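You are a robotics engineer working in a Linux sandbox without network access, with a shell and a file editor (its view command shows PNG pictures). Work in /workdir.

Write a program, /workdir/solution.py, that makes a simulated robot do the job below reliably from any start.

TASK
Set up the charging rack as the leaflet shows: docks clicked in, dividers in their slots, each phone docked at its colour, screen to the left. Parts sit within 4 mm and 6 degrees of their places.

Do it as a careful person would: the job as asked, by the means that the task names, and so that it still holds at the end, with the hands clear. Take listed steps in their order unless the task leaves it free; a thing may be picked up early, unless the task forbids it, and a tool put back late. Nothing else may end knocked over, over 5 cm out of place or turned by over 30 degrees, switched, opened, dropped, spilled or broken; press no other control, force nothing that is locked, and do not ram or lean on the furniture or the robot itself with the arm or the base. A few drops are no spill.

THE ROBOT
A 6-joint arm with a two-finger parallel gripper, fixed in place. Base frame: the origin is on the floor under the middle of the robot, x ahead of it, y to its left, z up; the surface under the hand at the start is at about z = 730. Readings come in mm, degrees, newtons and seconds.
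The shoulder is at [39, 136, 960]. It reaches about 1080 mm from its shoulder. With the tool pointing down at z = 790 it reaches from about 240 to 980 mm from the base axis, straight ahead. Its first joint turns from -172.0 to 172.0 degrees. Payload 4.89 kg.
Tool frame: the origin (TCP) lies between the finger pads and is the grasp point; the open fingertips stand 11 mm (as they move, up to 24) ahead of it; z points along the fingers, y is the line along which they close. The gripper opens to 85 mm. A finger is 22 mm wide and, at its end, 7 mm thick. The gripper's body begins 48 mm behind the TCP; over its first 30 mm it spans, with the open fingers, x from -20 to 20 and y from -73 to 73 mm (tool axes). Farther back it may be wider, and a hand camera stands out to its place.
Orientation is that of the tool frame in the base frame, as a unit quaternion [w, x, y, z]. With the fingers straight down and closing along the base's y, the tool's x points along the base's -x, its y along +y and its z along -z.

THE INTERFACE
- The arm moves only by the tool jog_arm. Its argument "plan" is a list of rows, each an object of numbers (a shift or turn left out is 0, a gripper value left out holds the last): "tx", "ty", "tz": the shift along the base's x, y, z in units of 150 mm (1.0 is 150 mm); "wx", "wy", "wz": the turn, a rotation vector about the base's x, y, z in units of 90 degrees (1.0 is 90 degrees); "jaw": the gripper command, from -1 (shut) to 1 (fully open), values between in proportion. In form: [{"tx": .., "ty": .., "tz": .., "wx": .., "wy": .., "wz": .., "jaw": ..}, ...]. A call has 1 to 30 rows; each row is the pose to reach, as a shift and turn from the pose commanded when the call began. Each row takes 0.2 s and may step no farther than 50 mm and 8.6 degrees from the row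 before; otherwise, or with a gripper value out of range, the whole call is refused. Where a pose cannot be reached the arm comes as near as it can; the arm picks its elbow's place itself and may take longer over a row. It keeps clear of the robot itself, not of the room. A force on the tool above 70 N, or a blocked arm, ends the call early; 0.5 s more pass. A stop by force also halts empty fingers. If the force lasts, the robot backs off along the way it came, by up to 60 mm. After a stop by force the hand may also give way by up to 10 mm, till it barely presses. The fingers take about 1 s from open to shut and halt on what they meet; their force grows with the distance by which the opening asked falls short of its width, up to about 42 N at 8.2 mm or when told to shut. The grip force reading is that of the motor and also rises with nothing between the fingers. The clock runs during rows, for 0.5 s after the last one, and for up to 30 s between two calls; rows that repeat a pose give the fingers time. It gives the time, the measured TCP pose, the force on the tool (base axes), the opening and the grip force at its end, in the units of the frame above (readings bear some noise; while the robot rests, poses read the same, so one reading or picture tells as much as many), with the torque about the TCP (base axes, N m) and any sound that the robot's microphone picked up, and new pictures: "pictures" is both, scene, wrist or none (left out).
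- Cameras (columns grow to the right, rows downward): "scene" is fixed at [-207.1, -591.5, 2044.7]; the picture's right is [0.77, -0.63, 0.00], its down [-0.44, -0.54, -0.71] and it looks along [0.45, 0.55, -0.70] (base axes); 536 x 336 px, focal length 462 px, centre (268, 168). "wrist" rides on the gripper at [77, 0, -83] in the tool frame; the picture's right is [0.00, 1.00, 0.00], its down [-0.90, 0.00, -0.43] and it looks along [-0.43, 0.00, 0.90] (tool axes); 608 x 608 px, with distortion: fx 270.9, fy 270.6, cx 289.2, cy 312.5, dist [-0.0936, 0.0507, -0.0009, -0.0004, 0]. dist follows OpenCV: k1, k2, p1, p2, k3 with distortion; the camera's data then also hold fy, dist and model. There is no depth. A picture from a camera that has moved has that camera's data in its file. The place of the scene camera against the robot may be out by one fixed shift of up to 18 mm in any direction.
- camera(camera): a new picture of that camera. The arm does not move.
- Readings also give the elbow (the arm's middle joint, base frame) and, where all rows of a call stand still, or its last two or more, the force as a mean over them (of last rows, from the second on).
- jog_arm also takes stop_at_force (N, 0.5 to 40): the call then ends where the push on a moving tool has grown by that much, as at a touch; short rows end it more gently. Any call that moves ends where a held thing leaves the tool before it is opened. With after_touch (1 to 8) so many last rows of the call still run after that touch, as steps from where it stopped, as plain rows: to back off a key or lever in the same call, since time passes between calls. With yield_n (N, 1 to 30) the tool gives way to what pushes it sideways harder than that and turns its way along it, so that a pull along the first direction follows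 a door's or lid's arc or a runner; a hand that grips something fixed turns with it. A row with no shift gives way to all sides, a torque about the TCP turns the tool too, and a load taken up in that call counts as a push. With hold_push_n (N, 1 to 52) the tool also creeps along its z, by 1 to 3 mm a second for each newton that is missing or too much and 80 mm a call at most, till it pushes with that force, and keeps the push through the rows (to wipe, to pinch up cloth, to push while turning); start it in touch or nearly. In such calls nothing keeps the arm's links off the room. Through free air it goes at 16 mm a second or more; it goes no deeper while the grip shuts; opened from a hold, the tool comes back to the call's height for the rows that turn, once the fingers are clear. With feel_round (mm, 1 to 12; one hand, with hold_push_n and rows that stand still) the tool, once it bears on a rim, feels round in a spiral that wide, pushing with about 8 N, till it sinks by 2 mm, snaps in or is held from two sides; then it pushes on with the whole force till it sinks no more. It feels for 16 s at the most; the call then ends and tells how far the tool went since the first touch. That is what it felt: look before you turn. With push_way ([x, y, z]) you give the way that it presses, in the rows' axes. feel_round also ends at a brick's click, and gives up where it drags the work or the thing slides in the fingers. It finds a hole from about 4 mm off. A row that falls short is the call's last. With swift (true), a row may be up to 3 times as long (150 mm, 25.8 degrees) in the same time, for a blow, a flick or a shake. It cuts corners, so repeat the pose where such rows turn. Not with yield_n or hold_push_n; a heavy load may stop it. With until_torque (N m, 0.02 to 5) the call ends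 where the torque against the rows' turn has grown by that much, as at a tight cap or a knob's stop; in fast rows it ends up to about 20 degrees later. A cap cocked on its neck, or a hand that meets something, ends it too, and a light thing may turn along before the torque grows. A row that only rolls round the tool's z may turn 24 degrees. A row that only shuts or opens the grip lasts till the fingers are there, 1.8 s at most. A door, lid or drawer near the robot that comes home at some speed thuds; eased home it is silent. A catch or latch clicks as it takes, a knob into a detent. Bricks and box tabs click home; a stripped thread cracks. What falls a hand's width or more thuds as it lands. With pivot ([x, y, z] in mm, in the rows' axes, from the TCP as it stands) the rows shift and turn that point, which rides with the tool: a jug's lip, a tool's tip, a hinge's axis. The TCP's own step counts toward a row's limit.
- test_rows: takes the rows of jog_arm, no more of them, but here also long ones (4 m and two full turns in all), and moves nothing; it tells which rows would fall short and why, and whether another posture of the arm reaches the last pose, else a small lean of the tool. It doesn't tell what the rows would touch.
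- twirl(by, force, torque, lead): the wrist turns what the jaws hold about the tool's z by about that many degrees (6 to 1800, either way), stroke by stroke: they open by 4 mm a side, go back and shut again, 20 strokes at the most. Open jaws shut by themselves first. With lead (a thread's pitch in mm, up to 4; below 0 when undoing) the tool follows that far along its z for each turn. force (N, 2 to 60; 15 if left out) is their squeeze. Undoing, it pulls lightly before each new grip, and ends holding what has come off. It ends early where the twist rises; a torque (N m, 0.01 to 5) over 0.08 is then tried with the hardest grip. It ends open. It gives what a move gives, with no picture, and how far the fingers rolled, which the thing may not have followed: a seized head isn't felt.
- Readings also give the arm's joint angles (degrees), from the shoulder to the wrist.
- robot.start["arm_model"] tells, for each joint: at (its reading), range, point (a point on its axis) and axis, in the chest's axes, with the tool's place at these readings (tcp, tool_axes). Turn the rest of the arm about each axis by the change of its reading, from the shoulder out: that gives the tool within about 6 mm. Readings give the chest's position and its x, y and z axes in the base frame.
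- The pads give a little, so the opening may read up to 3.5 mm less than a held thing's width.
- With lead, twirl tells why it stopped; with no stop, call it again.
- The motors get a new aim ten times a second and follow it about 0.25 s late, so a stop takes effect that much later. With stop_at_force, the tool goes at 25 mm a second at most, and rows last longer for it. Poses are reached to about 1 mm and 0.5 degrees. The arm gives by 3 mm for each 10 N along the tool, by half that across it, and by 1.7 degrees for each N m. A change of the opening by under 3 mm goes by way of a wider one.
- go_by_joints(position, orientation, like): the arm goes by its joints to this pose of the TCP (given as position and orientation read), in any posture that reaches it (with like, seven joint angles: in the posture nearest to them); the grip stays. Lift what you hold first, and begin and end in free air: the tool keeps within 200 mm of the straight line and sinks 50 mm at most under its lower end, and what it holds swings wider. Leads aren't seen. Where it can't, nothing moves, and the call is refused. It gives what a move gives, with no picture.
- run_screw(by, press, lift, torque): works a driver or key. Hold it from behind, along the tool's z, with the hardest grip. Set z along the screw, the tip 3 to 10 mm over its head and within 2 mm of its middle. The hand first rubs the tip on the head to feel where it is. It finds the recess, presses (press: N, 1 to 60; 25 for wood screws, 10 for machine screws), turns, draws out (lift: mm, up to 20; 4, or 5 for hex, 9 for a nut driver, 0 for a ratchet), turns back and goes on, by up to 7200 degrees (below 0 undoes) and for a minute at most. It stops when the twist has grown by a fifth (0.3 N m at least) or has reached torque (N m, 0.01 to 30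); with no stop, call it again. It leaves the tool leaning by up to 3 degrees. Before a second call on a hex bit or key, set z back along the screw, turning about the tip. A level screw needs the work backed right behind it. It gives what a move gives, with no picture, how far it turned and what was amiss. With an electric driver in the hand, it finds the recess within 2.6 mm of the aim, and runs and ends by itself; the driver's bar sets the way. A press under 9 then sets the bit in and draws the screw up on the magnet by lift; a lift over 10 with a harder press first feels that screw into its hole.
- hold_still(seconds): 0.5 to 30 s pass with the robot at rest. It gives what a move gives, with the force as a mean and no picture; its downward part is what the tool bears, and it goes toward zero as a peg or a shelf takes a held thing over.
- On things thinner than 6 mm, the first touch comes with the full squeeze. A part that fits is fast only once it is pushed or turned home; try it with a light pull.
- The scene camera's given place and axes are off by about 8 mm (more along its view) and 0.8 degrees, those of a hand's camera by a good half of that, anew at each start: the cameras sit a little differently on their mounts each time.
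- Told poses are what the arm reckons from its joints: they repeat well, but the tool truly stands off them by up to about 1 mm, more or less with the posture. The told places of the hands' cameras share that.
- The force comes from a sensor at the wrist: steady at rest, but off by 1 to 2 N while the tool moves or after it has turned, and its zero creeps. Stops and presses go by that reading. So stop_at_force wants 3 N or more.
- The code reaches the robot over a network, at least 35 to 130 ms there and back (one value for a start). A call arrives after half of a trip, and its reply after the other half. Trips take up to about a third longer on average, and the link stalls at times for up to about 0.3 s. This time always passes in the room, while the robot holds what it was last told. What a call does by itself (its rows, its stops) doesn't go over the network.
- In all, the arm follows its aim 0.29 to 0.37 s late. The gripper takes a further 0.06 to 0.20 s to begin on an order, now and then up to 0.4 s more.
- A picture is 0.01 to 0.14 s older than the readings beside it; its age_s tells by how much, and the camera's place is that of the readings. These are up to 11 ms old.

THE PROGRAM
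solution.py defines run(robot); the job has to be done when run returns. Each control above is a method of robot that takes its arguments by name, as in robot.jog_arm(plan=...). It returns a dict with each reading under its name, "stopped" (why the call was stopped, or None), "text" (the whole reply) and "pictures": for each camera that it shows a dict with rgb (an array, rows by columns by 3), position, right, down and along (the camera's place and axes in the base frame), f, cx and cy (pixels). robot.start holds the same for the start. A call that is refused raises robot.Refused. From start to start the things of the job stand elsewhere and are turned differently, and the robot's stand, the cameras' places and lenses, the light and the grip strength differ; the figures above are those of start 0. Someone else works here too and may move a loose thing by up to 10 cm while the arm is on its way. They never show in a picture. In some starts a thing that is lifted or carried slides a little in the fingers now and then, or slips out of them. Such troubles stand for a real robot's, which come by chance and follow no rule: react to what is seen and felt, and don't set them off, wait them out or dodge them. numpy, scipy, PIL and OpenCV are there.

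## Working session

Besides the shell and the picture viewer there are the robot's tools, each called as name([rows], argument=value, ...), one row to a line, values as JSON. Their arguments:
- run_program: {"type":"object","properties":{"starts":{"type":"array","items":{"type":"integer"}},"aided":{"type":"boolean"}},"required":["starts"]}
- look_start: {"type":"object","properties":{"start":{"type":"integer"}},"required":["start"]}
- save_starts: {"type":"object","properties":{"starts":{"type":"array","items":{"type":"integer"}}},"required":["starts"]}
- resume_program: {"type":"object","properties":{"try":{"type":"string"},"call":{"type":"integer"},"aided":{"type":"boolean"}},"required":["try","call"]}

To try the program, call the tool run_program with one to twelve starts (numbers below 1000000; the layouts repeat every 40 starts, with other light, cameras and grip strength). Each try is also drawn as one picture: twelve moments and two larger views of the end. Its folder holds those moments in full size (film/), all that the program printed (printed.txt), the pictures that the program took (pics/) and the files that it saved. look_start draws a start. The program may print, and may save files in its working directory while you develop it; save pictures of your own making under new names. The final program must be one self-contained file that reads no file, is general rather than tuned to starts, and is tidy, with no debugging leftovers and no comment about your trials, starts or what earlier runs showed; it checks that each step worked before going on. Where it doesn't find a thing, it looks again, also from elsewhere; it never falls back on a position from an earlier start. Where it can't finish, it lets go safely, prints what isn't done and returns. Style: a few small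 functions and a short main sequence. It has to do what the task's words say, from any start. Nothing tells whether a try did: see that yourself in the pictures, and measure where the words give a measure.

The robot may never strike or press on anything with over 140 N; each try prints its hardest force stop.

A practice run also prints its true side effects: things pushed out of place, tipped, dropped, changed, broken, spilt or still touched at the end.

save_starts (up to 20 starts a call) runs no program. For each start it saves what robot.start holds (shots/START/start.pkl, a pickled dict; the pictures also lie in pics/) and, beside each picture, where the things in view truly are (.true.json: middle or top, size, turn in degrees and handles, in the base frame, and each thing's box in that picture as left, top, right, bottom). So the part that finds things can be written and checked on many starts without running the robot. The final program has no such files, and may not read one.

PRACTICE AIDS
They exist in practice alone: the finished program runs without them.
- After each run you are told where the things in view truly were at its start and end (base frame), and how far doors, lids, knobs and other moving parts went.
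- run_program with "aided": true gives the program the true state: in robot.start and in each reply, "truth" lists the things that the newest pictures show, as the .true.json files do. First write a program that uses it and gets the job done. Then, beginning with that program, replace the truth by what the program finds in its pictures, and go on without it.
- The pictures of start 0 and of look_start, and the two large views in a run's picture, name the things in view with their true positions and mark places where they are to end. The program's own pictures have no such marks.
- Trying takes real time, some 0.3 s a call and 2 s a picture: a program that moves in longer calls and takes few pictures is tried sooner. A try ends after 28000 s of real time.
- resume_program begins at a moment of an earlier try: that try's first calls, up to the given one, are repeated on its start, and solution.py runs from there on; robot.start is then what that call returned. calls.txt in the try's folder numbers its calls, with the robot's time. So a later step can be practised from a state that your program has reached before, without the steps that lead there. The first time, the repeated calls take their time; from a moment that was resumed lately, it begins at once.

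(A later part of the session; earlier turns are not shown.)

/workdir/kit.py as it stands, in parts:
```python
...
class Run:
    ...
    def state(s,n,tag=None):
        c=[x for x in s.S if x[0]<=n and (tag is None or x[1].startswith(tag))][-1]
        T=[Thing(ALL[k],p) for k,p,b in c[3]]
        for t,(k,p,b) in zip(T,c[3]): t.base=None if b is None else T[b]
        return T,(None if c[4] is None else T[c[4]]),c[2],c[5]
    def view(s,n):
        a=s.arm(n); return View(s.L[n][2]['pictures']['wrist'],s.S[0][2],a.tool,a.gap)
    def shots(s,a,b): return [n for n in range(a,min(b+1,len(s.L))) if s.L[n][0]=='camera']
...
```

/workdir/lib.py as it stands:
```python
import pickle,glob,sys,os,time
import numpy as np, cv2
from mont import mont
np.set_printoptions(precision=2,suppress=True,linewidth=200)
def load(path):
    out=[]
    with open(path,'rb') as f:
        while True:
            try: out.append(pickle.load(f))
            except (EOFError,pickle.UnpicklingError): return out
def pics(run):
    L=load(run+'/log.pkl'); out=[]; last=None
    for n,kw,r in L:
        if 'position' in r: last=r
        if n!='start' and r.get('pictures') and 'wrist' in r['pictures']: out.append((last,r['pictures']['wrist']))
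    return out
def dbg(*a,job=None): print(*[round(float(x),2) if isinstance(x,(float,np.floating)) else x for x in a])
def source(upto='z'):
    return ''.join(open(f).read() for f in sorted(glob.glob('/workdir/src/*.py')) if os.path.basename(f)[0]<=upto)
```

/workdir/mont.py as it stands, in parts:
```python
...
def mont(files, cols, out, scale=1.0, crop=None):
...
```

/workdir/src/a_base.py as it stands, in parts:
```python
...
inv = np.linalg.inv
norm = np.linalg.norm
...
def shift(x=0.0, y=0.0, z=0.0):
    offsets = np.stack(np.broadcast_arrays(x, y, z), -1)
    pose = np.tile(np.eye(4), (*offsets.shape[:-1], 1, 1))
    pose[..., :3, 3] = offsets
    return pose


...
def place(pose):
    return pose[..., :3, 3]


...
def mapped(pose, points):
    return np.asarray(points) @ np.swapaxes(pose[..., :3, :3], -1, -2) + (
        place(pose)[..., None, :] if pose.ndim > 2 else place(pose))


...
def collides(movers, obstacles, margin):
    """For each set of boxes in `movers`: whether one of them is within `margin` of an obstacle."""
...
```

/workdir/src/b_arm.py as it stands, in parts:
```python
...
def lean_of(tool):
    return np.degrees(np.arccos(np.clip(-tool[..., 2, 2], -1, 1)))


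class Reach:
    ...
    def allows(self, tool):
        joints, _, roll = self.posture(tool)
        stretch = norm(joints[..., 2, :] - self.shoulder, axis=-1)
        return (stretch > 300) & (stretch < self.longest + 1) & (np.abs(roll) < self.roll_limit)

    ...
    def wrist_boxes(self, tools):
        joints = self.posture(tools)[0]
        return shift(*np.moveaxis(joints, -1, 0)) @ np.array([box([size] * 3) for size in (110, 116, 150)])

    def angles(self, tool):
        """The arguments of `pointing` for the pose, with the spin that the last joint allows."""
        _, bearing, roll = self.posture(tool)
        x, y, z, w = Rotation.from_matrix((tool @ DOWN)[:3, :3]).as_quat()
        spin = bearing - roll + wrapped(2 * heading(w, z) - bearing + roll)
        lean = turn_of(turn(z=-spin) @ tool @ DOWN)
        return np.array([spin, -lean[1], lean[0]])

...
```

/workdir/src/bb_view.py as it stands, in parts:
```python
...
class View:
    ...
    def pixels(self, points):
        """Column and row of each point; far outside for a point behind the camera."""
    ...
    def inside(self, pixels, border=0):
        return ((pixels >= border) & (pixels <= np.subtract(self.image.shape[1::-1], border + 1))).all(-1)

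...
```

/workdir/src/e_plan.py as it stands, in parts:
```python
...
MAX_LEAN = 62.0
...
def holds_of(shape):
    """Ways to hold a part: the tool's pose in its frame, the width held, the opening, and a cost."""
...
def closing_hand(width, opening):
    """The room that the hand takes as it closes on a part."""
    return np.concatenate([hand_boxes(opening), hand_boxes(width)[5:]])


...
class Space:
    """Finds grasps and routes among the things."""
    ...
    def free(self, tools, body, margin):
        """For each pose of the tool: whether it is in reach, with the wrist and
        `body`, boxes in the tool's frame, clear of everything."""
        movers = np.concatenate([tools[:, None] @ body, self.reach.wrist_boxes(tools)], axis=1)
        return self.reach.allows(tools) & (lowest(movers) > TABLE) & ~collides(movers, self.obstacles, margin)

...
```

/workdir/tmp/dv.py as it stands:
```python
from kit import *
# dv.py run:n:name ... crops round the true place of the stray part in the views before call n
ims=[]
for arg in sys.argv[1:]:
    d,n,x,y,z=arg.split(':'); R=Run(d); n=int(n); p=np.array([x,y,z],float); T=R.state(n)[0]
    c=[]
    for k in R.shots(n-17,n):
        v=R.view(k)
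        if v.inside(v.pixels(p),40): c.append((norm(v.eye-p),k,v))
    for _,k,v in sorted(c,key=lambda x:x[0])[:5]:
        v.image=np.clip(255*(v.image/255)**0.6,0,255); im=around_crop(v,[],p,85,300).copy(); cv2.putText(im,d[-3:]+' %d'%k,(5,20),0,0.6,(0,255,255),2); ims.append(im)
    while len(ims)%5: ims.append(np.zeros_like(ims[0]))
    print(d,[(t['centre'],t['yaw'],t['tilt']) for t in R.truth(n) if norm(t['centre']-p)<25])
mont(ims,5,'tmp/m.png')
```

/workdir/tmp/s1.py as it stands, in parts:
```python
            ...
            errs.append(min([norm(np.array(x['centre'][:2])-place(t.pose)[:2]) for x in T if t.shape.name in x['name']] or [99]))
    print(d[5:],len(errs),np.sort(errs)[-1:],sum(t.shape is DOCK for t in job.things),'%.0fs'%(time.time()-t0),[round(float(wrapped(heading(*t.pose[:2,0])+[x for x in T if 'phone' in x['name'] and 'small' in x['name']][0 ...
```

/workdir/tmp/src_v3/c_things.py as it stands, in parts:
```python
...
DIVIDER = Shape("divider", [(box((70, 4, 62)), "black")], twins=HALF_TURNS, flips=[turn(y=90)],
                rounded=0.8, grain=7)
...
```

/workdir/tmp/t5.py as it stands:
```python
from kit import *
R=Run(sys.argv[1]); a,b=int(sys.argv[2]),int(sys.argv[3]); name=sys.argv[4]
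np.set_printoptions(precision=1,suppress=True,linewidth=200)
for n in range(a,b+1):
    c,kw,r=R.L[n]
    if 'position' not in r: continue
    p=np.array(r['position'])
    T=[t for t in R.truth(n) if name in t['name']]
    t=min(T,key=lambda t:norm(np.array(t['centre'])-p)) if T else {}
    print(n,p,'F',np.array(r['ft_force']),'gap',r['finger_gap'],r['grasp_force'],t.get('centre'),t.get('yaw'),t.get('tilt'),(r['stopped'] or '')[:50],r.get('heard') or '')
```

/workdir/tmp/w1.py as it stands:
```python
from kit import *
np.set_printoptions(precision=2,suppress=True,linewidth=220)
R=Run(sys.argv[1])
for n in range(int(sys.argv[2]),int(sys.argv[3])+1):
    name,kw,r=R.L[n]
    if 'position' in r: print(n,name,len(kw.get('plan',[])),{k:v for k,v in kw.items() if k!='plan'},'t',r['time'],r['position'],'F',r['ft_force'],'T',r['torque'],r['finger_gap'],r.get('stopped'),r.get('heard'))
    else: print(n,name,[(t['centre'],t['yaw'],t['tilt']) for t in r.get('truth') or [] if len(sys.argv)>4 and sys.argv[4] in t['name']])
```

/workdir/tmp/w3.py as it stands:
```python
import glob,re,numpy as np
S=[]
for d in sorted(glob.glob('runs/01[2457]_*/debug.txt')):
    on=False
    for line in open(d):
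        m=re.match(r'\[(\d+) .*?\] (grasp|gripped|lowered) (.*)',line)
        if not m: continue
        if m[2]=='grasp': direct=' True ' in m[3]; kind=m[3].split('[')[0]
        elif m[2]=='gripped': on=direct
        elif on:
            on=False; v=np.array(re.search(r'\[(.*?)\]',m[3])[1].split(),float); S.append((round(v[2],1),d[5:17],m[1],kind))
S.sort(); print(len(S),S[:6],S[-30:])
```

View /workdir/tmp/m.png

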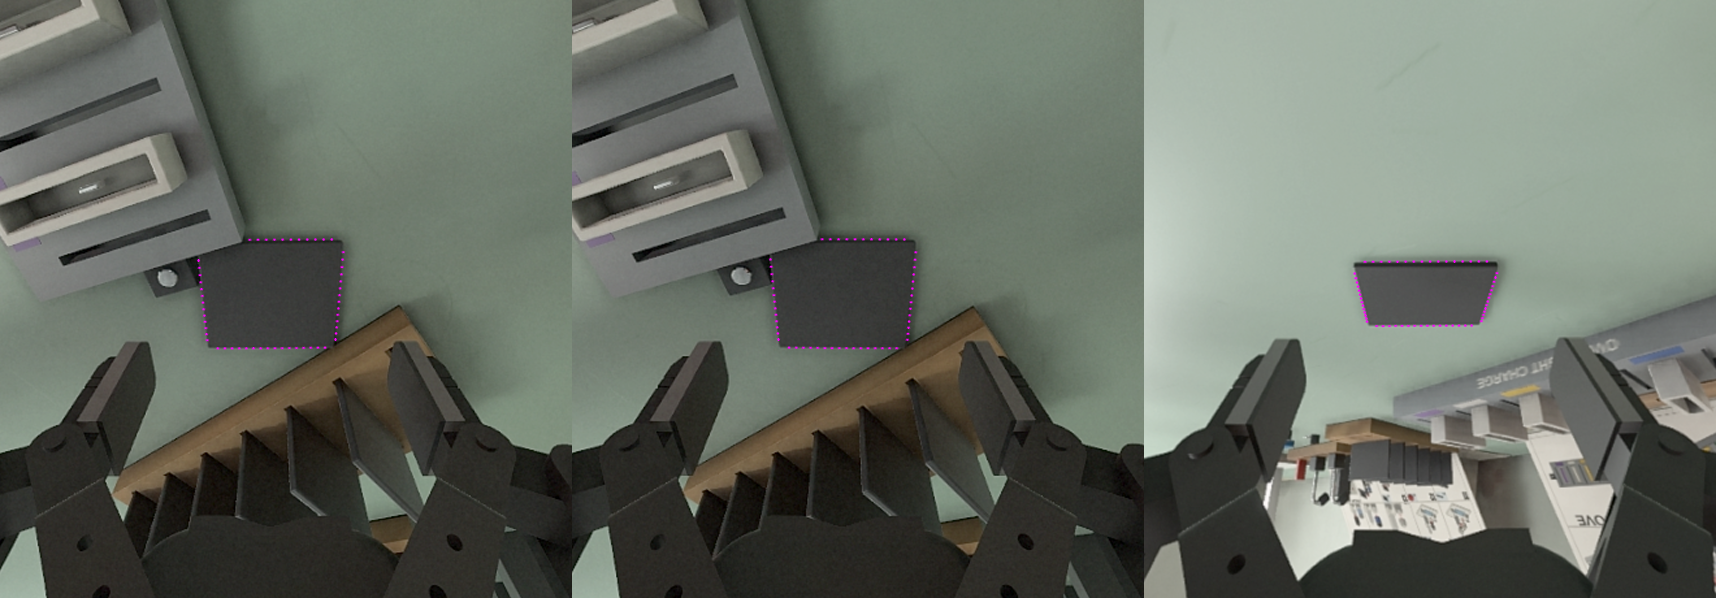

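```bash
cd /workdir && cat > tmp/p6.py <<'EOF'
import os; os.environ['UPTO']='z'
from kit import *
np.set_printoptions(precision=1,suppress=True,linewidth=200)
R=Run('019_start49'); T=R.state(227)[0]; part=[t for t in T if t.shape is DIVIDER and t.base is None][0]; others=[t for t in T if t is not part]
goal=T[0].pose@shift(0,150,19); holds,w,o,c=holds_of(DIVIDER)
S=Space(R.reach,T[0],others)
P=part.pose@holds
k=np.nonzero((w==70)&(o==85)&(lean_of(P)<MAX_LEAN))[0]
k=k[S.free(P[k],closing_hand(70.,85.),2.5)]
for tw in DIVIDER.twins:
    Q=goal@tw@holds[k]; kk=k[lean_of(Q)<MAX_LEAN]
    for i in kk[np.argsort(c[kk])][:8]:
        q=goal@tw@holds[i]; M=np.concatenate([q@closing_hand(70.,85.),R.reach.wrist_boxes(q[None])[0]])
        hits={t.shape.name+str(n):np.nonzero(collides(M[:,None],t.solids,2.5))[0].tolist() for n,t in enumerate(others)}
        print(place(holds[i]),'c %.0f'%c[i],R.reach.angles(P[i]),R.reach.angles(q),R.reach.allows(q),{a:b for a,b in hits.items() if b})
    print()
# lug pictures, rectified at several heights
ims=[]
R=Run('019_start61'); rack=R.state(30)[0][0]
for side in (-1,1):
  for n in R.shots(3,25):
    v=R.view(n); p=mapped(rack.pose,(-6,side*178,-18))
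    if not v.inside(v.pixels(p),40) or norm(v.eye-p)>330: continue
    g=np.stack(np.meshgrid(np.arange(-36,24,.2),side*np.arange(150,210,.2),[-17.],indexing='ij'),-1)[:,:,0]
    px=v.pixels(mapped(rack.pose,g)).astype(np.float32); im=cv2.remap(np.uint8(255*(v.image[...,::-1]/255)**.6),px[...,0],px[...,1],cv2.INTER_CUBIC)
    for t in range(0,300,50): im[t,:6]=255; im[:6,t]=255
    cv2.putText(im,'%d %s'%(n,mapped(inv(rack.pose),v.eye).round()),(5,290),0,0.45,(0,0,255),1); ims.append(im)
mont(ims[:10],5,'tmp/m.png')
EOF
./py tmp/p6.py
```

```text
[ -0.  -18.6 -10.3] c 224 [-44.7 -30.   -0. ] [90.2 60.   0. ] True {'rack0': [0, 5, 6, 7, 15, 16, 17, 18, 19, 20], 'dock16': [0], 'dock22': [15, 16, 19, 20], 'dock23': [1, 2, 9, 10, 19, 20], 'dock24': [0, 3]}
[ -0.  -18.6   4.7] c 224 [-44.7 -30.   -0. ] [90.2 60.   0. ] True {'rack0': [0], 'dock16': [0], 'dock22': [15, 16], 'dock24': [0]}
[ -0.  -18.6  16.7] c 224 [-44.7 -30.   -0. ] [90.2 60.   0. ] True {'rack0': [0], 'dock16': [0], 'dock22': [15, 16], 'dock24': [0]}
[ -0.  -18.6  10.7] c 224 [-44.7 -30.   -0. ] [90.2 60.   0. ] True {'rack0': [0], 'dock16': [0], 'dock22': [15, 16], 'dock24': [0]}
[ -0.  -18.4  -8.1] c 224 [-44.7 -35.   -0. ] [90.2 55.   0. ] True {'rack0': [0, 5, 6, 7, 15, 16, 17, 18], 'dock16': [0], 'dock22': [15, 16], 'dock23': [1, 9, 10, 19, 20], 'dock24': [0]}
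[ -0.  -18.7  -5.3] c 224 [-44.7 -40.   -0. ] [90.2 50.   0. ] True {'rack0': [0, 5, 6, 15, 16, 17, 18], 'dock16': [0], 'dock22': [15, 16], 'dock23': [9, 10, 19, 20], 'dock24': [0]}
[ -0.  -18.4  12.9] c 224 [-44.7 -35.   -0. ] [90.2 55.   0. ] True {'rack0': [0], 'dock16': [0], 'dock22': [15, 16], 'dock24': [0]}
[ -0.  -18.4   6.9] c 224 [-44.7 -35.   -0. ] [90.2 55.   0. ] True {'rack0': [0], 'dock16': [0], 'dock22': [15, 16], 'dock24': [0]}

[ -0. -18. -24.] c 224 [-44.7  45.   -0. ] [ 90.2 -45.    0. ] True {'purple phone4': [3, 4], 'red phone5': [3], 'white phone6': [2, 14]}
[ -0. -18. -18.] c 224 [-44.7  45.   -0. ] [ 90.2 -45.    0. ] True {'purple phone4': [3, 4], 'red phone5': [3], 'white phone6': [2, 14]}
[ -0. -18.   3.] c 224 [-44.7  45.   -0. ] [ 90.2 -45.    0. ] True {'rack0': [5, 6, 15, 16], 'purple phone4': [3, 4], 'red phone5': [3], 'white phone6': [2, 14]}
[ -0. -18. -12.] c 224 [-44.7  45.   -0. ] [ 90.2 -45.    0. ] True {'purple phone4': [3, 4], 'red phone5': [3], 'white phone6': [2, 14]}
[ -0.  -18.7 -15.7] c 224 [-44.7  40.   -0. ] [ 90.2 -50.    0. ] True {'purple phone4': [3, 4], 'red phone5': [3], 'white phone6': [2, 14, 24]}
[ -0.  -18.7 -21.7] c 224 [-44.7  40.   -0. ] [ 90.2 -50.    0. ] True {'purple phone4': [3, 4], 'red phone5': [3], 'white phone6': [2, 14, 24]}
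[ -0.  -18.7   5.3] c 224 [-44.7  40.   -0. ] [ 90.2 -50.    0. ] True {'rack0': [5, 6, 15, 16, 17, 18], 'yellow phone3': [3], 'purple phone4': [3, 4], 'red phone5': [3], 'white phone6': [2, 14, 24]}
[ -0.  -18.7  -9.7] c 224 [-44.7  40.   -0. ] [ 90.2 -50.    0. ] True {'yellow phone3': [3], 'purple phone4': [3, 4], 'red phone5': [3], 'white phone6': [2, 14, 24]}

[ -0. -18. -24.] c 224 [-44.7  45.   -0. ] [-89.8 -45.   -0. ] True {'dock22': [15, 16]}
[ -0. -18. -18.] c 224 [-44.7  45.   -0. ] [-89.8 -45.   -0. ] True {'dock22': [15, 16]}
[ -0. -18.   3.] c 224 [-44.7  45.   -0. ] [-89.8 -45.   -0. ] True {'rack0': [5, 6, 15, 16], 'dock22': [15, 16]}
[ -0. -18. -12.] c 224 [-44.7  45.   -0. ] [-89.8 -45.   -0. ] True {'dock22': [15, 16]}
[ -0.  -18.7 -15.7] c 224 [-44.7  40.   -0. ] [-89.8 -50.   -0. ] True {'dock22': [15, 16]}
[ -0.  -18.7 -21.7] c 224 [-44.7  40.   -0. ] [-89.8 -50.   -0. ] True {'dock22': [15, 16]}
[ -0.  -18.7   5.3] c 224 [-44.7  40.   -0. ] [-89.8 -50.   -0. ] True {'rack0': [5, 6, 15, 16, 17, 18], 'dock22': [15, 16], 'dock23': [9, 10, 19, 20], 'dock24': [4]}
[ -0.  -18.7  -9.7] c 224 [-44.7  40.   -0. ] [-89.8 -50.   -0. ] True {'dock22': [15, 16]}

[ -0.  -18.6 -10.3] c 224 [-44.7 -30.   -0. ] [-89.8  60.   -0. ] True {'rack0': [5, 6, 8, 15, 16, 17, 18], 'phone holder1': [0], 'yellow phone3': [3, 25], 'purple phone4': [0, 3, 25], 'red phone5': [1, 2, 3], 'white phone6': [2, 13, 23]}
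[ -0.  -18.6   4.7] c 224 [-44.7 -30.   -0. ] [-89.8  60.   -0. ] True {'phone holder1': [0], 'yellow phone3': [3, 25], 'purple phone4': [0, 3, 25], 'red phone5': [1, 2, 3], 'white phone6': [2, 13, 23]}
[ -0.  -18.6  16.7] c 224 [-44.7 -30.   -0. ] [-89.8  60.   -0. ] True {'phone holder1': [0], 'yellow phone3': [3, 25], 'purple phone4': [0, 3, 25], 'red phone5': [1, 2, 3], 'white phone6': [2, 13, 23]}
[ -0.  -18.6  10.7] c 224 [-44.7 -30.   -0. ] [-89.8  60.   -0. ] True {'phone holder1': [0], 'yellow phone3': [3, 25], 'purple phone4': [0, 3, 25], 'red phone5': [1, 2, 3], 'white phone6': [2, 13, 23]}
[ -0.  -18.4  -8.1] c 224 [-44.7 -35.   -0. ] [-89.8  55.   -0. ] True {'rack0': [5, 6, 15, 16, 17, 18], 'phone holder1': [0], 'yellow phone3': [3, 25], 'purple phone4': [0, 3, 25], 'red phone5': [1, 2, 3, 25], 'white phone6': [2, 13, 23]}
[ -0.  -18.7  -5.3] c 224 [-44.7 -40.   -0. ] [-89.8  50.   -0. ] True {'rack0': [5, 6, 15, 16, 17, 18], 'phone holder1': [0], 'yellow phone3': [3], 'purple phone4': [0, 3], 'red phone5': [3], 'white phone6': [2, 13, 23]}
[ -0.  -18.4  12.9] c 224 [-44.7 -35.   -0. ] [-89.8  55.   -0. ] True {'phone holder1': [0], 'yellow phone3': [3], 'purple phone4': [0, 3], 'red phone5': [1, 2, 3], 'white phone6': [2, 13, 23]}
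[ -0.  -18.4   6.9] c 224 [-44.7 -35.   -0. ] [-89.8  55.   -0. ] True {'phone holder1': [0], 'yellow phone3': [3], 'purple phone4': [0, 3], 'red phone5': [1, 2, 3], 'white phone6': [2, 13, 23]}
```

View /workdir/tmp/m.png

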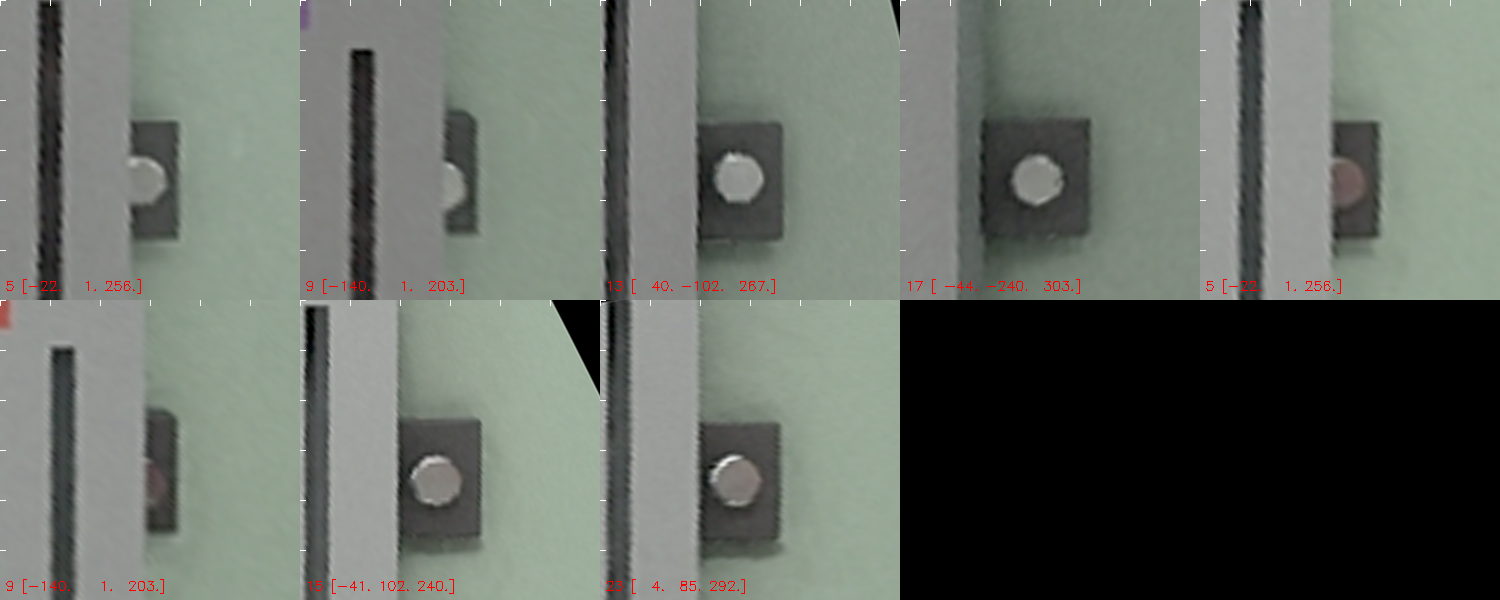

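```bash
cd /workdir && ./py tmp/w1.py 019_start49 194 199 | cut -c1-230;  ./py tmp/t5.py 019_start49 194 199 divider; ./py tmp/w1.py 019_start58 272 277 | cut -c1-230; ./py tmp/t5.py 019_start58 272 277 divider; sed -i 's/01\[2457\]_/019_/' tmp/w3.py; python tmp/w3.py | sed 's/np.float64//g'; grep -n "EMUL" runs/019_start49/debug.txt runs/019_start58/debug.txt | cut -c1-150
```

```text
194 jog_arm 11 {'stop_at_force': 10} t 519.6 [557.4, 130.1, 748.2] F [-0.9, 0.7, 0.0] T [-0.11, -0.13, 0.0] 78.0 None None
195 jog_arm 1 {} t 521.1 [557.4, 130.1, 748.5] F [-1.0, 0.7, 0.7] T [-0.12, -0.18, 0.0] 62.1 None None
196 jog_arm 14 {'stop_at_force': 20} t 524.5 [557.1, 130.0, 790.4] F [0.5, -0.5, -0.5] T [0.08, 0.07, -0.02] 62.1 None None
197 jog_arm 28 {} t 529.0 [417.0, 232.8, 809.6] F [-1.3, 2.2, 2.4] T [-0.33, -0.19, 0.06] 52.0 stopped in row 18: the held thing left the tool; the commanded pose is now the measured one None
198 jog_arm 1 {} t 530.2 [417.2, 232.5, 809.6] F [-0.7, 2.1, 2.8] T [-0.32, -0.12, 0.06] 78.0 None None
199 jog_arm 13 {'stop_at_force': 30} t 533.5 [417.0, 232.1, 864.5] F [-0.6, -0.2, -0.8] T [0.05, -0.11, -0.01] 78.0 None None
194 [557.4 130.1 748.2] F [-0.9  0.7  0. ] gap 78.0 0.0 [552.0, 107.0, 734.0] -104.0 90  
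195 [557.4 130.1 748.5] F [-1.   0.7  0.7] gap 62.1 36.8 [552.0, 107.0, 734.0] -110.0 90  
196 [557.1 130.  790.4] F [ 0.5 -0.5 -0.5] gap 62.1 36.9 [552.0, 107.0, 776.0] -110.0 90  
197 [417.  232.8 809.6] F [-1.3  2.2  2.4] gap 52.0 0.0 [443.0, 180.0, 732.0] -65.0 90 stopped in row 18: the held thing left the tool; t 
198 [417.2 232.5 809.6] F [-0.7  2.1  2.8] gap 78.0 0.1 [443.0, 180.0, 732.0] -65.0 90  
199 [417.  232.1 864.5] F [-0.6 -0.2 -0.8] gap 78.0 0.1 [443.0, 180.0, 732.0] -65.0 90  
272 jog_arm 11 {'stop_at_force': 10} t 778.9 [723.2, 149.5, 748.6] F [-0.4, -0.4, -0.1] T [0.04, -0.04, 0.0] 78.8 None None
273 jog_arm 1 {} t 780.2 [723.2, 149.5, 748.9] F [-0.2, -0.1, 0.6] T [-0.01, -0.03, 0.02] 61.9 None None
274 jog_arm 14 {'stop_at_force': 20} t 783.8 [723.3, 149.1, 791.4] F [-0.1, 0.4, -0.6] T [-0.05, -0.02, -0.02] 61.9 None None
275 jog_arm 30 {} t 786.5 [614.2, 115.1, 829.9] F [-0.3, 0.2, 0.3] T [-0.01, -0.05, -0.01] 51.7 stopped in row 9: the held thing left the tool; the commanded pose is now the measured one None
276 jog_arm 1 {} t 787.9 [615.0, 114.3, 830.2] F [0.1, 0.1, -0.2] T [-0.03, 0.03, -0.01] 78.8 None None
277 jog_arm 14 {'stop_at_force': 30} t 791.4 [615.1, 114.4, 885.3] F [-0.4, -0.3, -0.2] T [0.06, -0.08, -0.01] 78.8 None None
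272 [723.2 149.5 748.6] F [-0.4 -0.4 -0.1] gap 78.8 0.1 [730.0, 128.0, 732.0] 78.0 90  
273 [723.2 149.5 748.9] F [-0.2 -0.1  0.6] gap 61.9 21.4 [731.0, 128.0, 732.0] 10.0 90  
274 [723.3 149.1 791.4] F [-0.1  0.4 -0.6] gap 61.9 21.6 [731.0, 127.0, 775.0] 29.0 90  
275 [614.2 115.1 829.9] F [-0.3  0.2  0.3] gap 51.7 0.0 [640.0, 97.0, 749.0] -95.0 99 stopped in row 9: the held thing left the tool; th 
276 [615.  114.3 830.2] F [ 0.1  0.1 -0.2] gap 78.8 0.0 [640.0, 97.0, 749.0] -95.0 99  
277 [615.1 114.4 885.3] F [-0.4 -0.3 -0.2] gap 78.8 0.1 [640.0, 97.0, 749.0] -95.0 99  
116 [((-9.0), '019_start54/', '432', 'blue phone '), ((-1.2), '019_start58/', '106', 'dock '), ((-1.1), '019_start52/', '49', 'dock '), ((-0.9), '019_start52/', '401', 'yellow phone '), ((-0.9), '019_start55/', '271', 'divider '), ((-0.9), '019_start55/', '49', 'dock ')] [((0.4), '019_start54/', '708', 'blue phone '), ((0.5), '019_start56/', '297', 'divider '), ((0.5), '019_start58/', '304', 'divider '), ((0.5), '019_start58/', '474', 'purple phone '), ((0.5), '019_start61/', '90', 'dock '), ((0.6), '019_start49/', '33', 'dock '), ((0.6), '019_start55/', '33', 'dock '), ((0.6), '019_start58/', '181', 'divider '), ((0.8), '019_start53/', '33', 'dock '), ((0.8), '019_start58/', '321', 'divider '), ((0.8), '019_start58/', '60', 'dock '), ((1.0), '019_start52/', '304', 'divider '), ((1.3), '019_start55/', '238', 'divider '), ((1.3), '019_start58/', '338', 'divider '), ((1.8), '019_start53/', '65', 'dock '), ((2.2), '019_start54/', '333', 'divider '), ((2.5), '019_start58/', '44', 'dock '), ((2.8), '019_start49/', '95', 'dock '), ((3.3), '019_start55/', '374', 'red phone '), ((4.0), '019_start53/', '168', 'divider '), ((4.8), '019_start54/', '375', 'red phone '), ((5.4), '019_start55/', '303', 'divider '),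 ((5.6), '019_start55/', '482', 'purple phone '), ((6.8), '019_start55/', '255', 'divider '), ((6.8), '019_start55/', '319', 'divider '), ((10.0), '019_start55/', '168', 'divider '), ((13.9), '019_start58/', '231', 'divider '), ((23.2), '019_start58/', '364', 'red phone '), ((24.9), '019_start52/', '384', 'green phone '), ((25.2), '019_start56/', '375', 'yellow phone ')]
runs/019_start49/debug.txt:50:[67 t=192.2 cpu=39] EMULATED DROP dock 0.73 [598.3 343.7 820.3]
runs/019_start49/debug.txt:137:[170 t=448.6 cpu=80] EMULATED DROP divider 0.17 [590.5 121.  878.5]
runs/019_start58/debug.txt:57:[78 t=220.5 cpu=47] EMULATED DROP dock 0.0 [759.2 446.4 817. ]
runs/019_start58/debug.txt:181:[248 t=697.9 cpu=93] EMULATED DROP divider 0.18 [695.2  99.  850.5]
runs/019_start58/debug.txt:327:[446 t=1283.6 cpu=180] EMULATED DROP phone 0.19 [592.8 557.  947. ]
```

```bash
cd /workdir && grep -v "\] review \|candidate\|followed" runs/019_start54/debug.txt | sed 's/ t=[0-9.]* cpu=[0-9]*//' | awk -F'[][ ]' '($2>=385)' | cut -c1-170 | head -70
```

```text
[385] before pick blue phone [476.78 564.43 795.61   0.01  -0.    64.59]
[385] at pick blue phone [476.62 564.25 795.58   0.01   0.    64.68] 0.69 0.96
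[388] gripped 9.2 [ 0.14  0.   -0.03  0.    0.22  0.  ]
[389] lifted -0.13 2.11 -0.0
[392] EMULATED DROP phone 0.17 [437.9 482.8 893.8]
[394] TROUBLE the blue phone is not in the fingers
[412] loose blue phone [5181. 5052. 4955. 4869. 4827.]
[412] reviewed
[412] grasp blue phone [438.31 484.47 790.86] False 58.0 74.0 [ 0.   17.37 18.63] [-25.63  45.    -0.  ] [-45. -45.   0.]
[414] before pick blue phone [ 438.31  484.47  790.86   95.88 -152.34   -0.  ]
[414] at pick blue phone [ 438.49  484.36  790.67   96.48 -151.96   -0.  ] 0.78 0.57
[417] gripped 58.0 [-0.34 -0.   -0.16  0.    0.18  0.  ]
[418] lifted 0.0 1.97 0.0
[420] lowered 5.0 [-0.27 -0.11  0.3   0.11  0.15 -0.11] True
[422] grasp blue phone [400.2  271.11 734.5 ] True 58.0 74.0 [ 0.   15.81 58.58] [135. -55.  -0.] [-90.    34.94  -0.01]
[425] before pick blue phone [ 400.2   271.11  734.5    41.77 -100.84 -100.84]
[425] at pick blue phone [ 399.98  270.89  734.38   41.75 -100.86 -100.86] 0.47 0.19
[428] gripped 58.0 [ 0.15  0.   -0.14  0.    0.18 -0.  ]
[429] lifted 89.99 2.03 1.0
[432] lowered 5.0 [ 0.02 -0.26 -8.95 -0.05 -0.22  0.15] True
[434] lowered 5.0 [ 0.12  1.17  7.2   0.3  -0.05 -0.41] True
[435] lowered 8.0 [ 0.22  0.1   6.96 -0.29 -0.14  0.13] True
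[439] pressed 10 -10.85 True
[440] TROUBLE the blue phone does not go home
[458] loose blue phone []
[466] loose blue phone []
[474] loose blue phone []
[480] loose blue phone []
[488] loose blue phone []
[494] loose blue phone []
[494] reviewed
[494] TROUBLE a blue phone is not to be seen
[504] loose blue phone []
[512] loose blue phone []
[520] loose blue phone []
[526] loose blue phone []
[534] loose blue phone []
[540] loose blue phone []
[540] reviewed
[540] TROUBLE a blue phone is not to be seen
[550] loose blue phone []
[558] loose blue phone []
[566] loose blue phone []
[572] loose blue phone []
[580] loose blue phone []
[586] loose blue phone []
[586] reviewed
[586] TROUBLE a blue phone is not to be seen
[596] loose blue phone []
[604] loose blue phone []
[612] loose blue phone []
[618] loose blue phone []
[626] loose blue phone []
[632] loose blue phone []
[632] reviewed
[632] TROUBLE a blue phone is not to be seen
[642] loose blue phone []
[650] loose blue phone []
[658] loose blue phone []
[664] loose blue phone []
[672] loose blue phone []
[678] loose blue phone []
[678] reviewed
[678] TROUBLE a blue phone is not to be seen
[688] loose blue phone [2433. 2371. 2111.]
[688] reviewed
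[688] grasp blue phone [580.16 263.31 808.75] False 58.0 74.0 [ 0.   15.57  0.  ] [-89.82   0.    -0.  ] [-45.   0.   0.]
[690] before pick blue phone [ 580.16  263.31  808.75    0.2  -127.19 -127.19]
[690] at pick blue phone [ 580.31  263.66  808.44    1.08 -126.79 -126.79] 0.41 0.36
[693] gripped 58.0 [ 0.05 -0.   -0.49 -0.   -0.33  0.  ]
```

```bash
cd /workdir && for d in runs/01[2-9]_*; do [ -f $d/debug.txt ] && sed 's/ t=[0-9.]* cpu=[0-9]*//' $d/debug.txt | awk -v d=${d:5} '/\] grasp .* phone/ && ($0 ~ / 58.0 / || $0 ~ /False/){print d, $0; on=1; next} /\] grasp /{on=0} on&&/lowered|pressed|TROUBLE|felt/{print "      ",substr($0,1,80); if($0 ~ /pressed|TROUBLE/) on=0}' | cut -c1-170 | awk '!/015_start265.*False 9.0/' | head -30; done | awk '{if ($0 ~ /grasp/) c=0; c++; if (c<=5) print}' | head -120
```

```text
012_start162 [243] grasp red phone [798.34 584.52 795.92] True 58.0 74.0 [ 0.    0.97 41.48] [21.64  9.99 -0.01] [-89.91  10.07  -0.08]
       [251] lowered 5 [-0.89 -0.25  0.96 -0.15  0.09 -0.02] 
       [255] lowered 6 [ 0.19  1.15 -0.    0.08  0.01  0.03] 
       [256] lowered 15 [ 0.29  1.13  0.   -0.08  0.01  0.03] 
012_start162 [274] grasp green phone [876.34 615.97 796.16] True 58.0 74.0 [ 0.    2.05 53.92] [21.84 34.98  0.  ] [-89.91  35.06  -0.08]
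       [282] lowered 5 [-0.49 -0.29  1.11 -0.07  0.18 -0.07] 
       [286] lowered 6 [ 0.32  0.75 -0.08  0.15 -0.36  0.05] 
       [287] lowered 15 [ 0.37  1.1  -0.17 -0.11 -0.   -0.15] 
012_start162 [305] grasp white phone [836.96 600.36 795.88] True 58.0 74.0 [ 0.    0.54 37.47] [21.86 19.95  0.01] [-89.88  20.04  -0.08]
       [313] lowered 5 [ 0.55 -0.65  0.64  0.17 -0.19  0.16] 
       [317] lowered 6 [ 0.03  0.17 17.1  -0.48  0.13  0.27] 
       [318] felt [-0.06  2.03 -0.   -0.56  0.15 -0.06] stopped in row 2: it sank and b
       [319] lowered 15 [ 0.25  2.22 -0.   -0.57 -0.02 -0.11] 
012_start179 [375] grasp blue phone [759.29 626.7  743.56] False 58.0 74.0 [  0.    18.39 -29.31] [55.42 13.27 -4.49] [-45.  20.   0.]
       [383] lowered 6 [-0.23  0.52 -0.57 -0.15  0.03 -0.24] 
012_start179 [385] grasp blue phone [531.55 268.93 734.5 ] True 58.0 74.0 [ 0.   15.81 58.58] [135. -55.  -0.] [-89.84  35.19   0.21]
       [395] lowered 5 [ 0.   -0.43 -0.06 -0.04 -0.01  0.18] 
       [399] lowered 6 [ 0.62 -0.35 16.45 -0.05 -0.01 -0.33] 
       [400] felt [-2.99 -1.   15.49 -0.41 -1.25  0.06] 
       [401] lowered 15 [-3.34 -0.66  8.91 -0.49 -0.86 -0.06] 
012_start179 [412] grasp green phone [920.43 548.7  796.78] True 58.0 74.0 [ 0.    2.05 53.92] [ 5.77 35.03  0.02] [-89.75  35.17   0.18]
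       [420] lowered 5 [-0.56 -0.94  0.28 -0.06  0.22 -0.15] 
       [424] lowered 6 [ 0.09  0.77 14.77  0.2  -0.05 -0.16] 
       [425] felt [-1.95 -3.21 -1.31 -0.16 -0.92 -0.23] 
       [426] lowered 15 [-0.94 -2.24 -8.01 -0.21 -1.03  0.23] 
012_start179 [472] grasp white phone [878.66 544.26 797.15] True 58.0 74.0 [ 0.    0.66 37.42] [ 5.89 25.02  0.02] [-89.8   25.14   0.15]
       [480] lowered 5 [-0.12 -0.8  -9.98 -0.36  0.04  0.04] 
       [484] lowered 6 [ 0.74  0.25  2.    0.41 -0.02  0.13] 
       [485] lowered 15 [ 0.65  1.75  0.6   0.39 -0.04  0.05] 
014_start206 [341] grasp green phone [732.99 679.66 795.51] True 58.0 74.0 [ 0.    1.44 41.38] [30.71 14.98  0.02] [-89.86  14.94  -0.06]
       [349] lowered 5.0 [-0.05 -0.2  -0.53 -0.03  0.04  0.02] True
       [351] lowered 5.0 [ 0.31 -0.53 -0.01  0.21 -0.04  0.03] True
       [352] lowered 8.0 [ 0.21  0.17  0.09  0.21 -0.04  0.03] True
       [356] pressed 10 -0.62 True
014_start219 [300] grasp green phone [919.9  548.67 795.52] True 58.0 74.0 [ 0.    2.05 53.92] [ 5.55 35.   -0.  ] [-89.84  35.1    0.01]
       [308] lowered 5.0 [ 0.73 -0.39 -1.08  0.14  0.09  0.06] True
       [310] lowered 5.0 [ 0.49 -0.12  9.6   0.25  0.03  0.16] True
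       [311] lowered 8.0 [ 0.    0.23 -0.    0.17 -0.09  0.03] True
       [315] pressed 10 -0.81 True
014_start219 [333] grasp white phone [878.03 544.67 795.4 ] True 58.0 74.0 [ 0.    0.66 37.42] [ 5.56 25.01 -0.02] [-89.83  25.1    0.01]
       [341] lowered 5.0 [ 0.09 -0.5  -0.81 -0.1   0.19 -0.13] True
       [343] lowered 5.0 [ 0.16  0.53 14.5  -0.   -0.22 -0.12] True
       [345] lowered 5.0 [-0.15 -0.36 16.89  0.32 -0.07 -0.15] True
       [347] lowered 5.0 [-0.2   0.27 17.2  -0.1  -0.13 -0.05] True
015_start242 [406] grasp red phone [798.   585.75 796.04] True 58.0 74.0 [ 0.    0.97 41.48] [21.73 10.    0.  ] [-89.83   9.97  -0.02]
       [414] lowered 5.0 [-0.28  0.6  -0.44  0.34  0.06 -0.18] True
       [416] lowered 5.0 [ 0.1   0.36  9.91 -0.07 -0.16  0.08] True
       [417] lowered 8.0 [-0.09 -0.2   0.01 -0.07 -0.18 -0.08] True
       [421] pressed 10 -0.37 True
015_start242 [452] grasp blue phone [572.26 278.91 734.27] True 58.0 74.0 [ 0.   18.08 69.08] [ 93.53 -44.82   0.63] [-89.82  44.97  -0.03]
       [462] lowered 5.0 [ 0.35 -0.22 -8.49 -0.24 -0.06  0.37] True
       [464] lowered 5.0 [-0.14  1.4  15.42  0.02  0.16 -0.16] True
       [465] felt 3.0 [-0.19 -0.24  9.68] stopped in row 2: it sank and bears again, or
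       [466] lowered 8.0 [ 0.09  1.04  9.32  0.02 -0.08  0.11] True
015_start242 [505] grasp blue phone [680.18 328.3  805.13] True 58.0 74.0 [-0.   -1.82 37.82] [-90.14 -44.69   0.49] [90.16 45.03  0.03]
       [514] lowered 5.0 [ 0.08 -0.35 -0.09 -0.26  0.03  0.11] True
       [516] lowered 5.0 [-0.29  0.08 13.62  0.25  0.01 -0.25] True
       [517] felt 5.0 [-0.55  0.67 -0.1 ] stopped in row 2: it sank and bears again, or
       [518] lowered 8.0 [-0.23 -0.29 -0.08  0.25 -0.03  0.26] True
015_start242 [523] grasp green phone [875.64 618.75 796.06] True 58.0 74.0 [ 0.    2.05 53.92] [22.21 35.01  0.02] [-89.82  34.97  -0.03]
       [531] lowered 5.0 [ 0.34 -0.29 -0.68  0.04 -0.1  -0.4 ] True
       [533] lowered 5.0 [ 0.05  0.13 16.7   0.06 -0.13  0.03] True
       [534] felt 5.0 [ 0.84 -2.66  0.12] stopped in row 2: it sank and bears again, or
       [535] lowered 8.0 [-0.09 -0.53  0.01 -0.27 -0.01  0.42] True
015_start242 [558] grasp white phone [837.54 601.71 795.75] True 58.0 74.0 [ 0.    0.54 37.47] [21.8  20.01  0.03] [-89.82  19.97  -0.02]
       [566] lowered 5.0 [ 0.17 -0.27 -0.63  0.14 -0.01 -0.09] True
       [568] lowered 5.0 [ 0.53  0.4  17.    0.14 -0.01 -0.09] True
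       [569] felt 8.0 [ 1.77 -2.64  0.  ] stopped in row 2: it sank and bears again, or
       [570] lowered 8.0 [-0.24  0.33  0.1   0.14  0.15 -0.12] True
015_start265 [364] grasp green phone [747.23 694.59 794.92] True 58.0 74.0 [ 0.    0.54 37.47] [30.74 20.    0.01] [-89.98  19.94  -0.08]
       [372] lowered 5.0 [ 0.33 -0.3  -0.76 -0.03 -0.14  0.09] True
       [374] lowered 5.0 [ 0.34 -0.37 17.1  -0.03 -0.14  0.09] True
       [375] felt 8.0 [ 1.25 -3.13 -0.2 ] stopped in row 2: it sank and bears again, or
       [376] lowered 8.0 [-0.12 -0.   -0.3   0.05  0.07 -0.11] True
015_start265 [398] grasp white phone [711.15 673.36 795.1 ] True 58.0 74.0 [ 0.    0.97 41.48] [30.77  9.99  0.02] [-89.99   9.94  -0.08]
       [409] TROUBLE the white phone is not in the fingers
       [435] lowered 5.0 [-0.26 -0.38 -1.33 -0.24 -0.54  0.04] True
       [445] lowered 5.0 [-0.8   0.25 -0.35  0.13 -0.15  0.02] True
       [455] lowered 5.0 [-0.49 -0.18 -0.89  0.18 -0.16 -0.2 ] True
017_start64 [287] grasp green phone [675.45 744.14 795.39] True 58.0 74.0 [ 0.    1.44 41.38] [31.41 14.98  0.03] [-90.06  14.95  -0.09]
       [295] lowered 5.0 [-0.57 -0.05 -0.76  0.12 -0.11 -0.09] True
       [297] lowered 5.0 [-0.05  0.61 14.4   0.04 -0.03 -0.1 ] True
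       [298] felt [-0.16 -0.1  -0.3 ] stopped in row 2: it sank and bears again, or is 
       [299] lowered 8.0 [ 0.06  0.04 -0.3  -0.04  0.21 -0.13] True
017_start71 [301] grasp green phone [739.9  725.97 795.57] True 58.0 74.0 [ 0.    0.66 37.42] [25.23 25.02 -0.01] [-89.68  25.11   0.07]
       [309] lowered 5.0 [ 0.36  0.02 -1.02 -0.36 -0.09 -0.3 ] True
       [311] lowered 5.0 [ 0.26  0.37 -0.01  0.04 -0.06  0.2 ] True
       [312] lowered 8.0 [-0.46  0.01 -0.01  0.06  0.17 -0.27] True
       [316] pressed 10 -0.19 True
017_start71 [335] grasp white phone [702.16 707.78 795.31] True 58.0 74.0 [ 0.    1.44 41.38] [25.26 15.02 -0.01] [-89.68  15.11   0.07]
       [343] lowered 5.0 [-0.2   0.13 -0.66  0.15  0.05  0.16] True
       [345] lowered 5.0 [-0.08  0.84  9.6   0.06 -0.1  -0.39] True
       [346] lowered 8.0 [-0.05  0.17 -0.09 -0.26 -0.01  0.25] True
       [350] pressed 10 -0.38 True
018_start47 [390] grasp yellow phone [452.55 545.76 734.31] True 58.0 74.0 [ -0.   -17.37  17.37] [-5.56 45.   -0.  ] [-90.2  -45.02   0.01]
       [399] lowered 5.0 [-0.23 -0.08  0.1  -0.2   0.05  0.31] True
       [401] lowered 5.0 [-0.36  0.46 13.83 -0.09 -0.02 -0.16] True
       [402] felt [ 0.77  2.81 -0.11] 
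       [403] lowered 8.0 [-0.33  0.3  -0.11  0.42  0.43  0.03] True
019_start54 [412] grasp blue phone [438.31 484.47 790.86] False 58.0 74.0 [ 0.   17.37 18.63] [-25.63  45.    -0.  ] [-45. -45.   0.]
       [420] lowered 5.0 [-0.27 -0.11  0.3   0.11  0.15 -0.11] True
019_start54 [422] grasp blue phone [400.2  271.11 734.5 ] True 58.0 74.0 [ 0.   15.81 58.58] [135. -55.  -0.] [-90.    34.94  -0.01]
       [432] lowered 5.0 [ 0.02 -0.26 -8.95 -0.05 -0.22  0.15] True
       [434] lowered 5.0 [ 0.12  1.17  7.2   0.3  -0.05 -0.41] True
       [435] lowered 8.0 [ 0.22  0.1   6.96 -0.29 -0.14  0.13] True
       [439] pressed 10 -10.85 True
019_start54 [688] grasp blue phone [580.16 263.31 808.75] False 58.0 74.0 [ 0.   15.57  0.  ] [-89.82   0.    -0.  ] [-45.   0.   0.]
       [696] lowered 5.0 [ 0.32  3.24 -0.37  0.18 -0.13  0.04] True
019_start54 [698] grasp blue phone [400.26 270.22 734.5 ] True 58.0 74.0 [ 0.   15.81 58.58] [135. -55.  -0.] [-90.    34.94  -0.01]
       [708] lowered 5.0 [0.19 0.11 0.42 0.15 0.27 0.08] True
       [710] lowered 5.0 [ 0.62  0.45 16.75 -0.03 -0.27 -0.  ] True
       [711] felt [ 0.38  3.63 -0.08] stopped in row 2: it sank and bears again, or is 
       [712] lowered 8.0 [ 0.06 -0.07 -0.11 -0.18 -0.01  0.26] True
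019_start58 [466] grasp purple phone [585.39 607.34 744.97] True 58.0 74.0 [-0.   -8.29  4.78] [ 78.43 -20.02  -2.34] [90.18 59.93 -0.03]
       [474] lowered 5.0 [ 0.29  0.35  0.51  0.09 -0.08  0.34] True
       [476] lowered 5.0 [-0.06 -0.05 -0.21  0.05 -0.02 -0.1 ] True
       [477] lowered 8.0 [ 0.03  0.01 -0.19  0.16 -0.01  0.38] True
       [481] pressed 10 -0.64 True
```

```bash
cd /workdir && ./py tmp/t5.py 019_start54 425 440 blue; ./py tmp/dv.py 019_start54:412:438:484:790 019_start54:458:580:263:808
```

```text
426 [338.6 332.8 770.6] F [-0.4  4.  -2.7] gap 74.4 0.1 [387.0, 284.0, 734.0] 135.0 90  
427 [358.5 312.2 750. ] F [0.2 0.1 0. ] gap 74.4 0.0 [387.0, 284.0, 734.0] 135.0 90  
428 [358.4 312.2 750.4] F [ 0.5 -0.9  2.2] gap 58.0 25.5 [387.0, 284.0, 735.0] -66.0 90  
429 [358.8 312.4 791.4] F [-0.2  0.  -2. ] gap 58.0 25.5 [387.0, 284.0, 776.0] -173.0 90  
430 [440.3 343.4 916.7] F [-1.6 -1.7  1.5] gap 58.0 25.4 [439.0, 344.0, 873.0] -29.0 156  
431 [580.5 354.6 921.5] F [-2.3 -2.1  3.2] gap 58.0 24.9 [581.0, 339.0, 881.0] -90.0 180  
432 [580.  354.4 887.3] F [ 0.3  0.4 -1.3] gap 58.0 25.1 [580.0, 338.0, 847.0] -90.0 180  
433 [579.9 361.3 890.8] F [ 0.1 -0.2 -1.2] gap 58.0 25.0 [580.0, 345.0, 851.0] -90.0 179  
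434 [580.4 362.5 877.6] F [ 0.3 -0.5  0.4] gap 58.0 24.6 [580.0, 347.0, 837.0] -90.0 180 stopped in row 21: the force on the tool changed b 
435 [580.4 363.1 877.2] F [-0.3  0.   0.4] gap 58.0 24.7 [580.0, 347.0, 837.0] -90.0 180 stopped in row 11: the force on the tool changed b 
436 [580.8 362.2 877.2] F [ 0.1 -0.2 -0.2] gap 74.4 0.2 [580.0, 262.0, 805.0] 91.0 90  thud
437 [580.1 393.6 922.5] F [-0.4 -0.2 -0.4] gap 74.4 0.0 [580.0, 262.0, 805.0] 91.0 90  
438 [580.4 346.1 922.2] F [ 0.7 -0.4 -0.3] gap 0.0 22.7 [580.0, 262.0, 805.0] 91.0 90  
439 [580.6 345.3 895. ] F [-0.5 -0.5  0.3] gap 0.0 22.7 [580.0, 262.0, 805.0] 91.0 90  
440 [580.1 345.2 930.1] F [-0.4 -0.5  0. ] gap 0.0 22.3 [580.0, 262.0, 805.0] 91.0 90  
019_start54 [([438.0, 484.0, 791.0], -25.0, 0)]
019_start54 [([580.0, 262.0, 805.0], 91.0, 90)]
```

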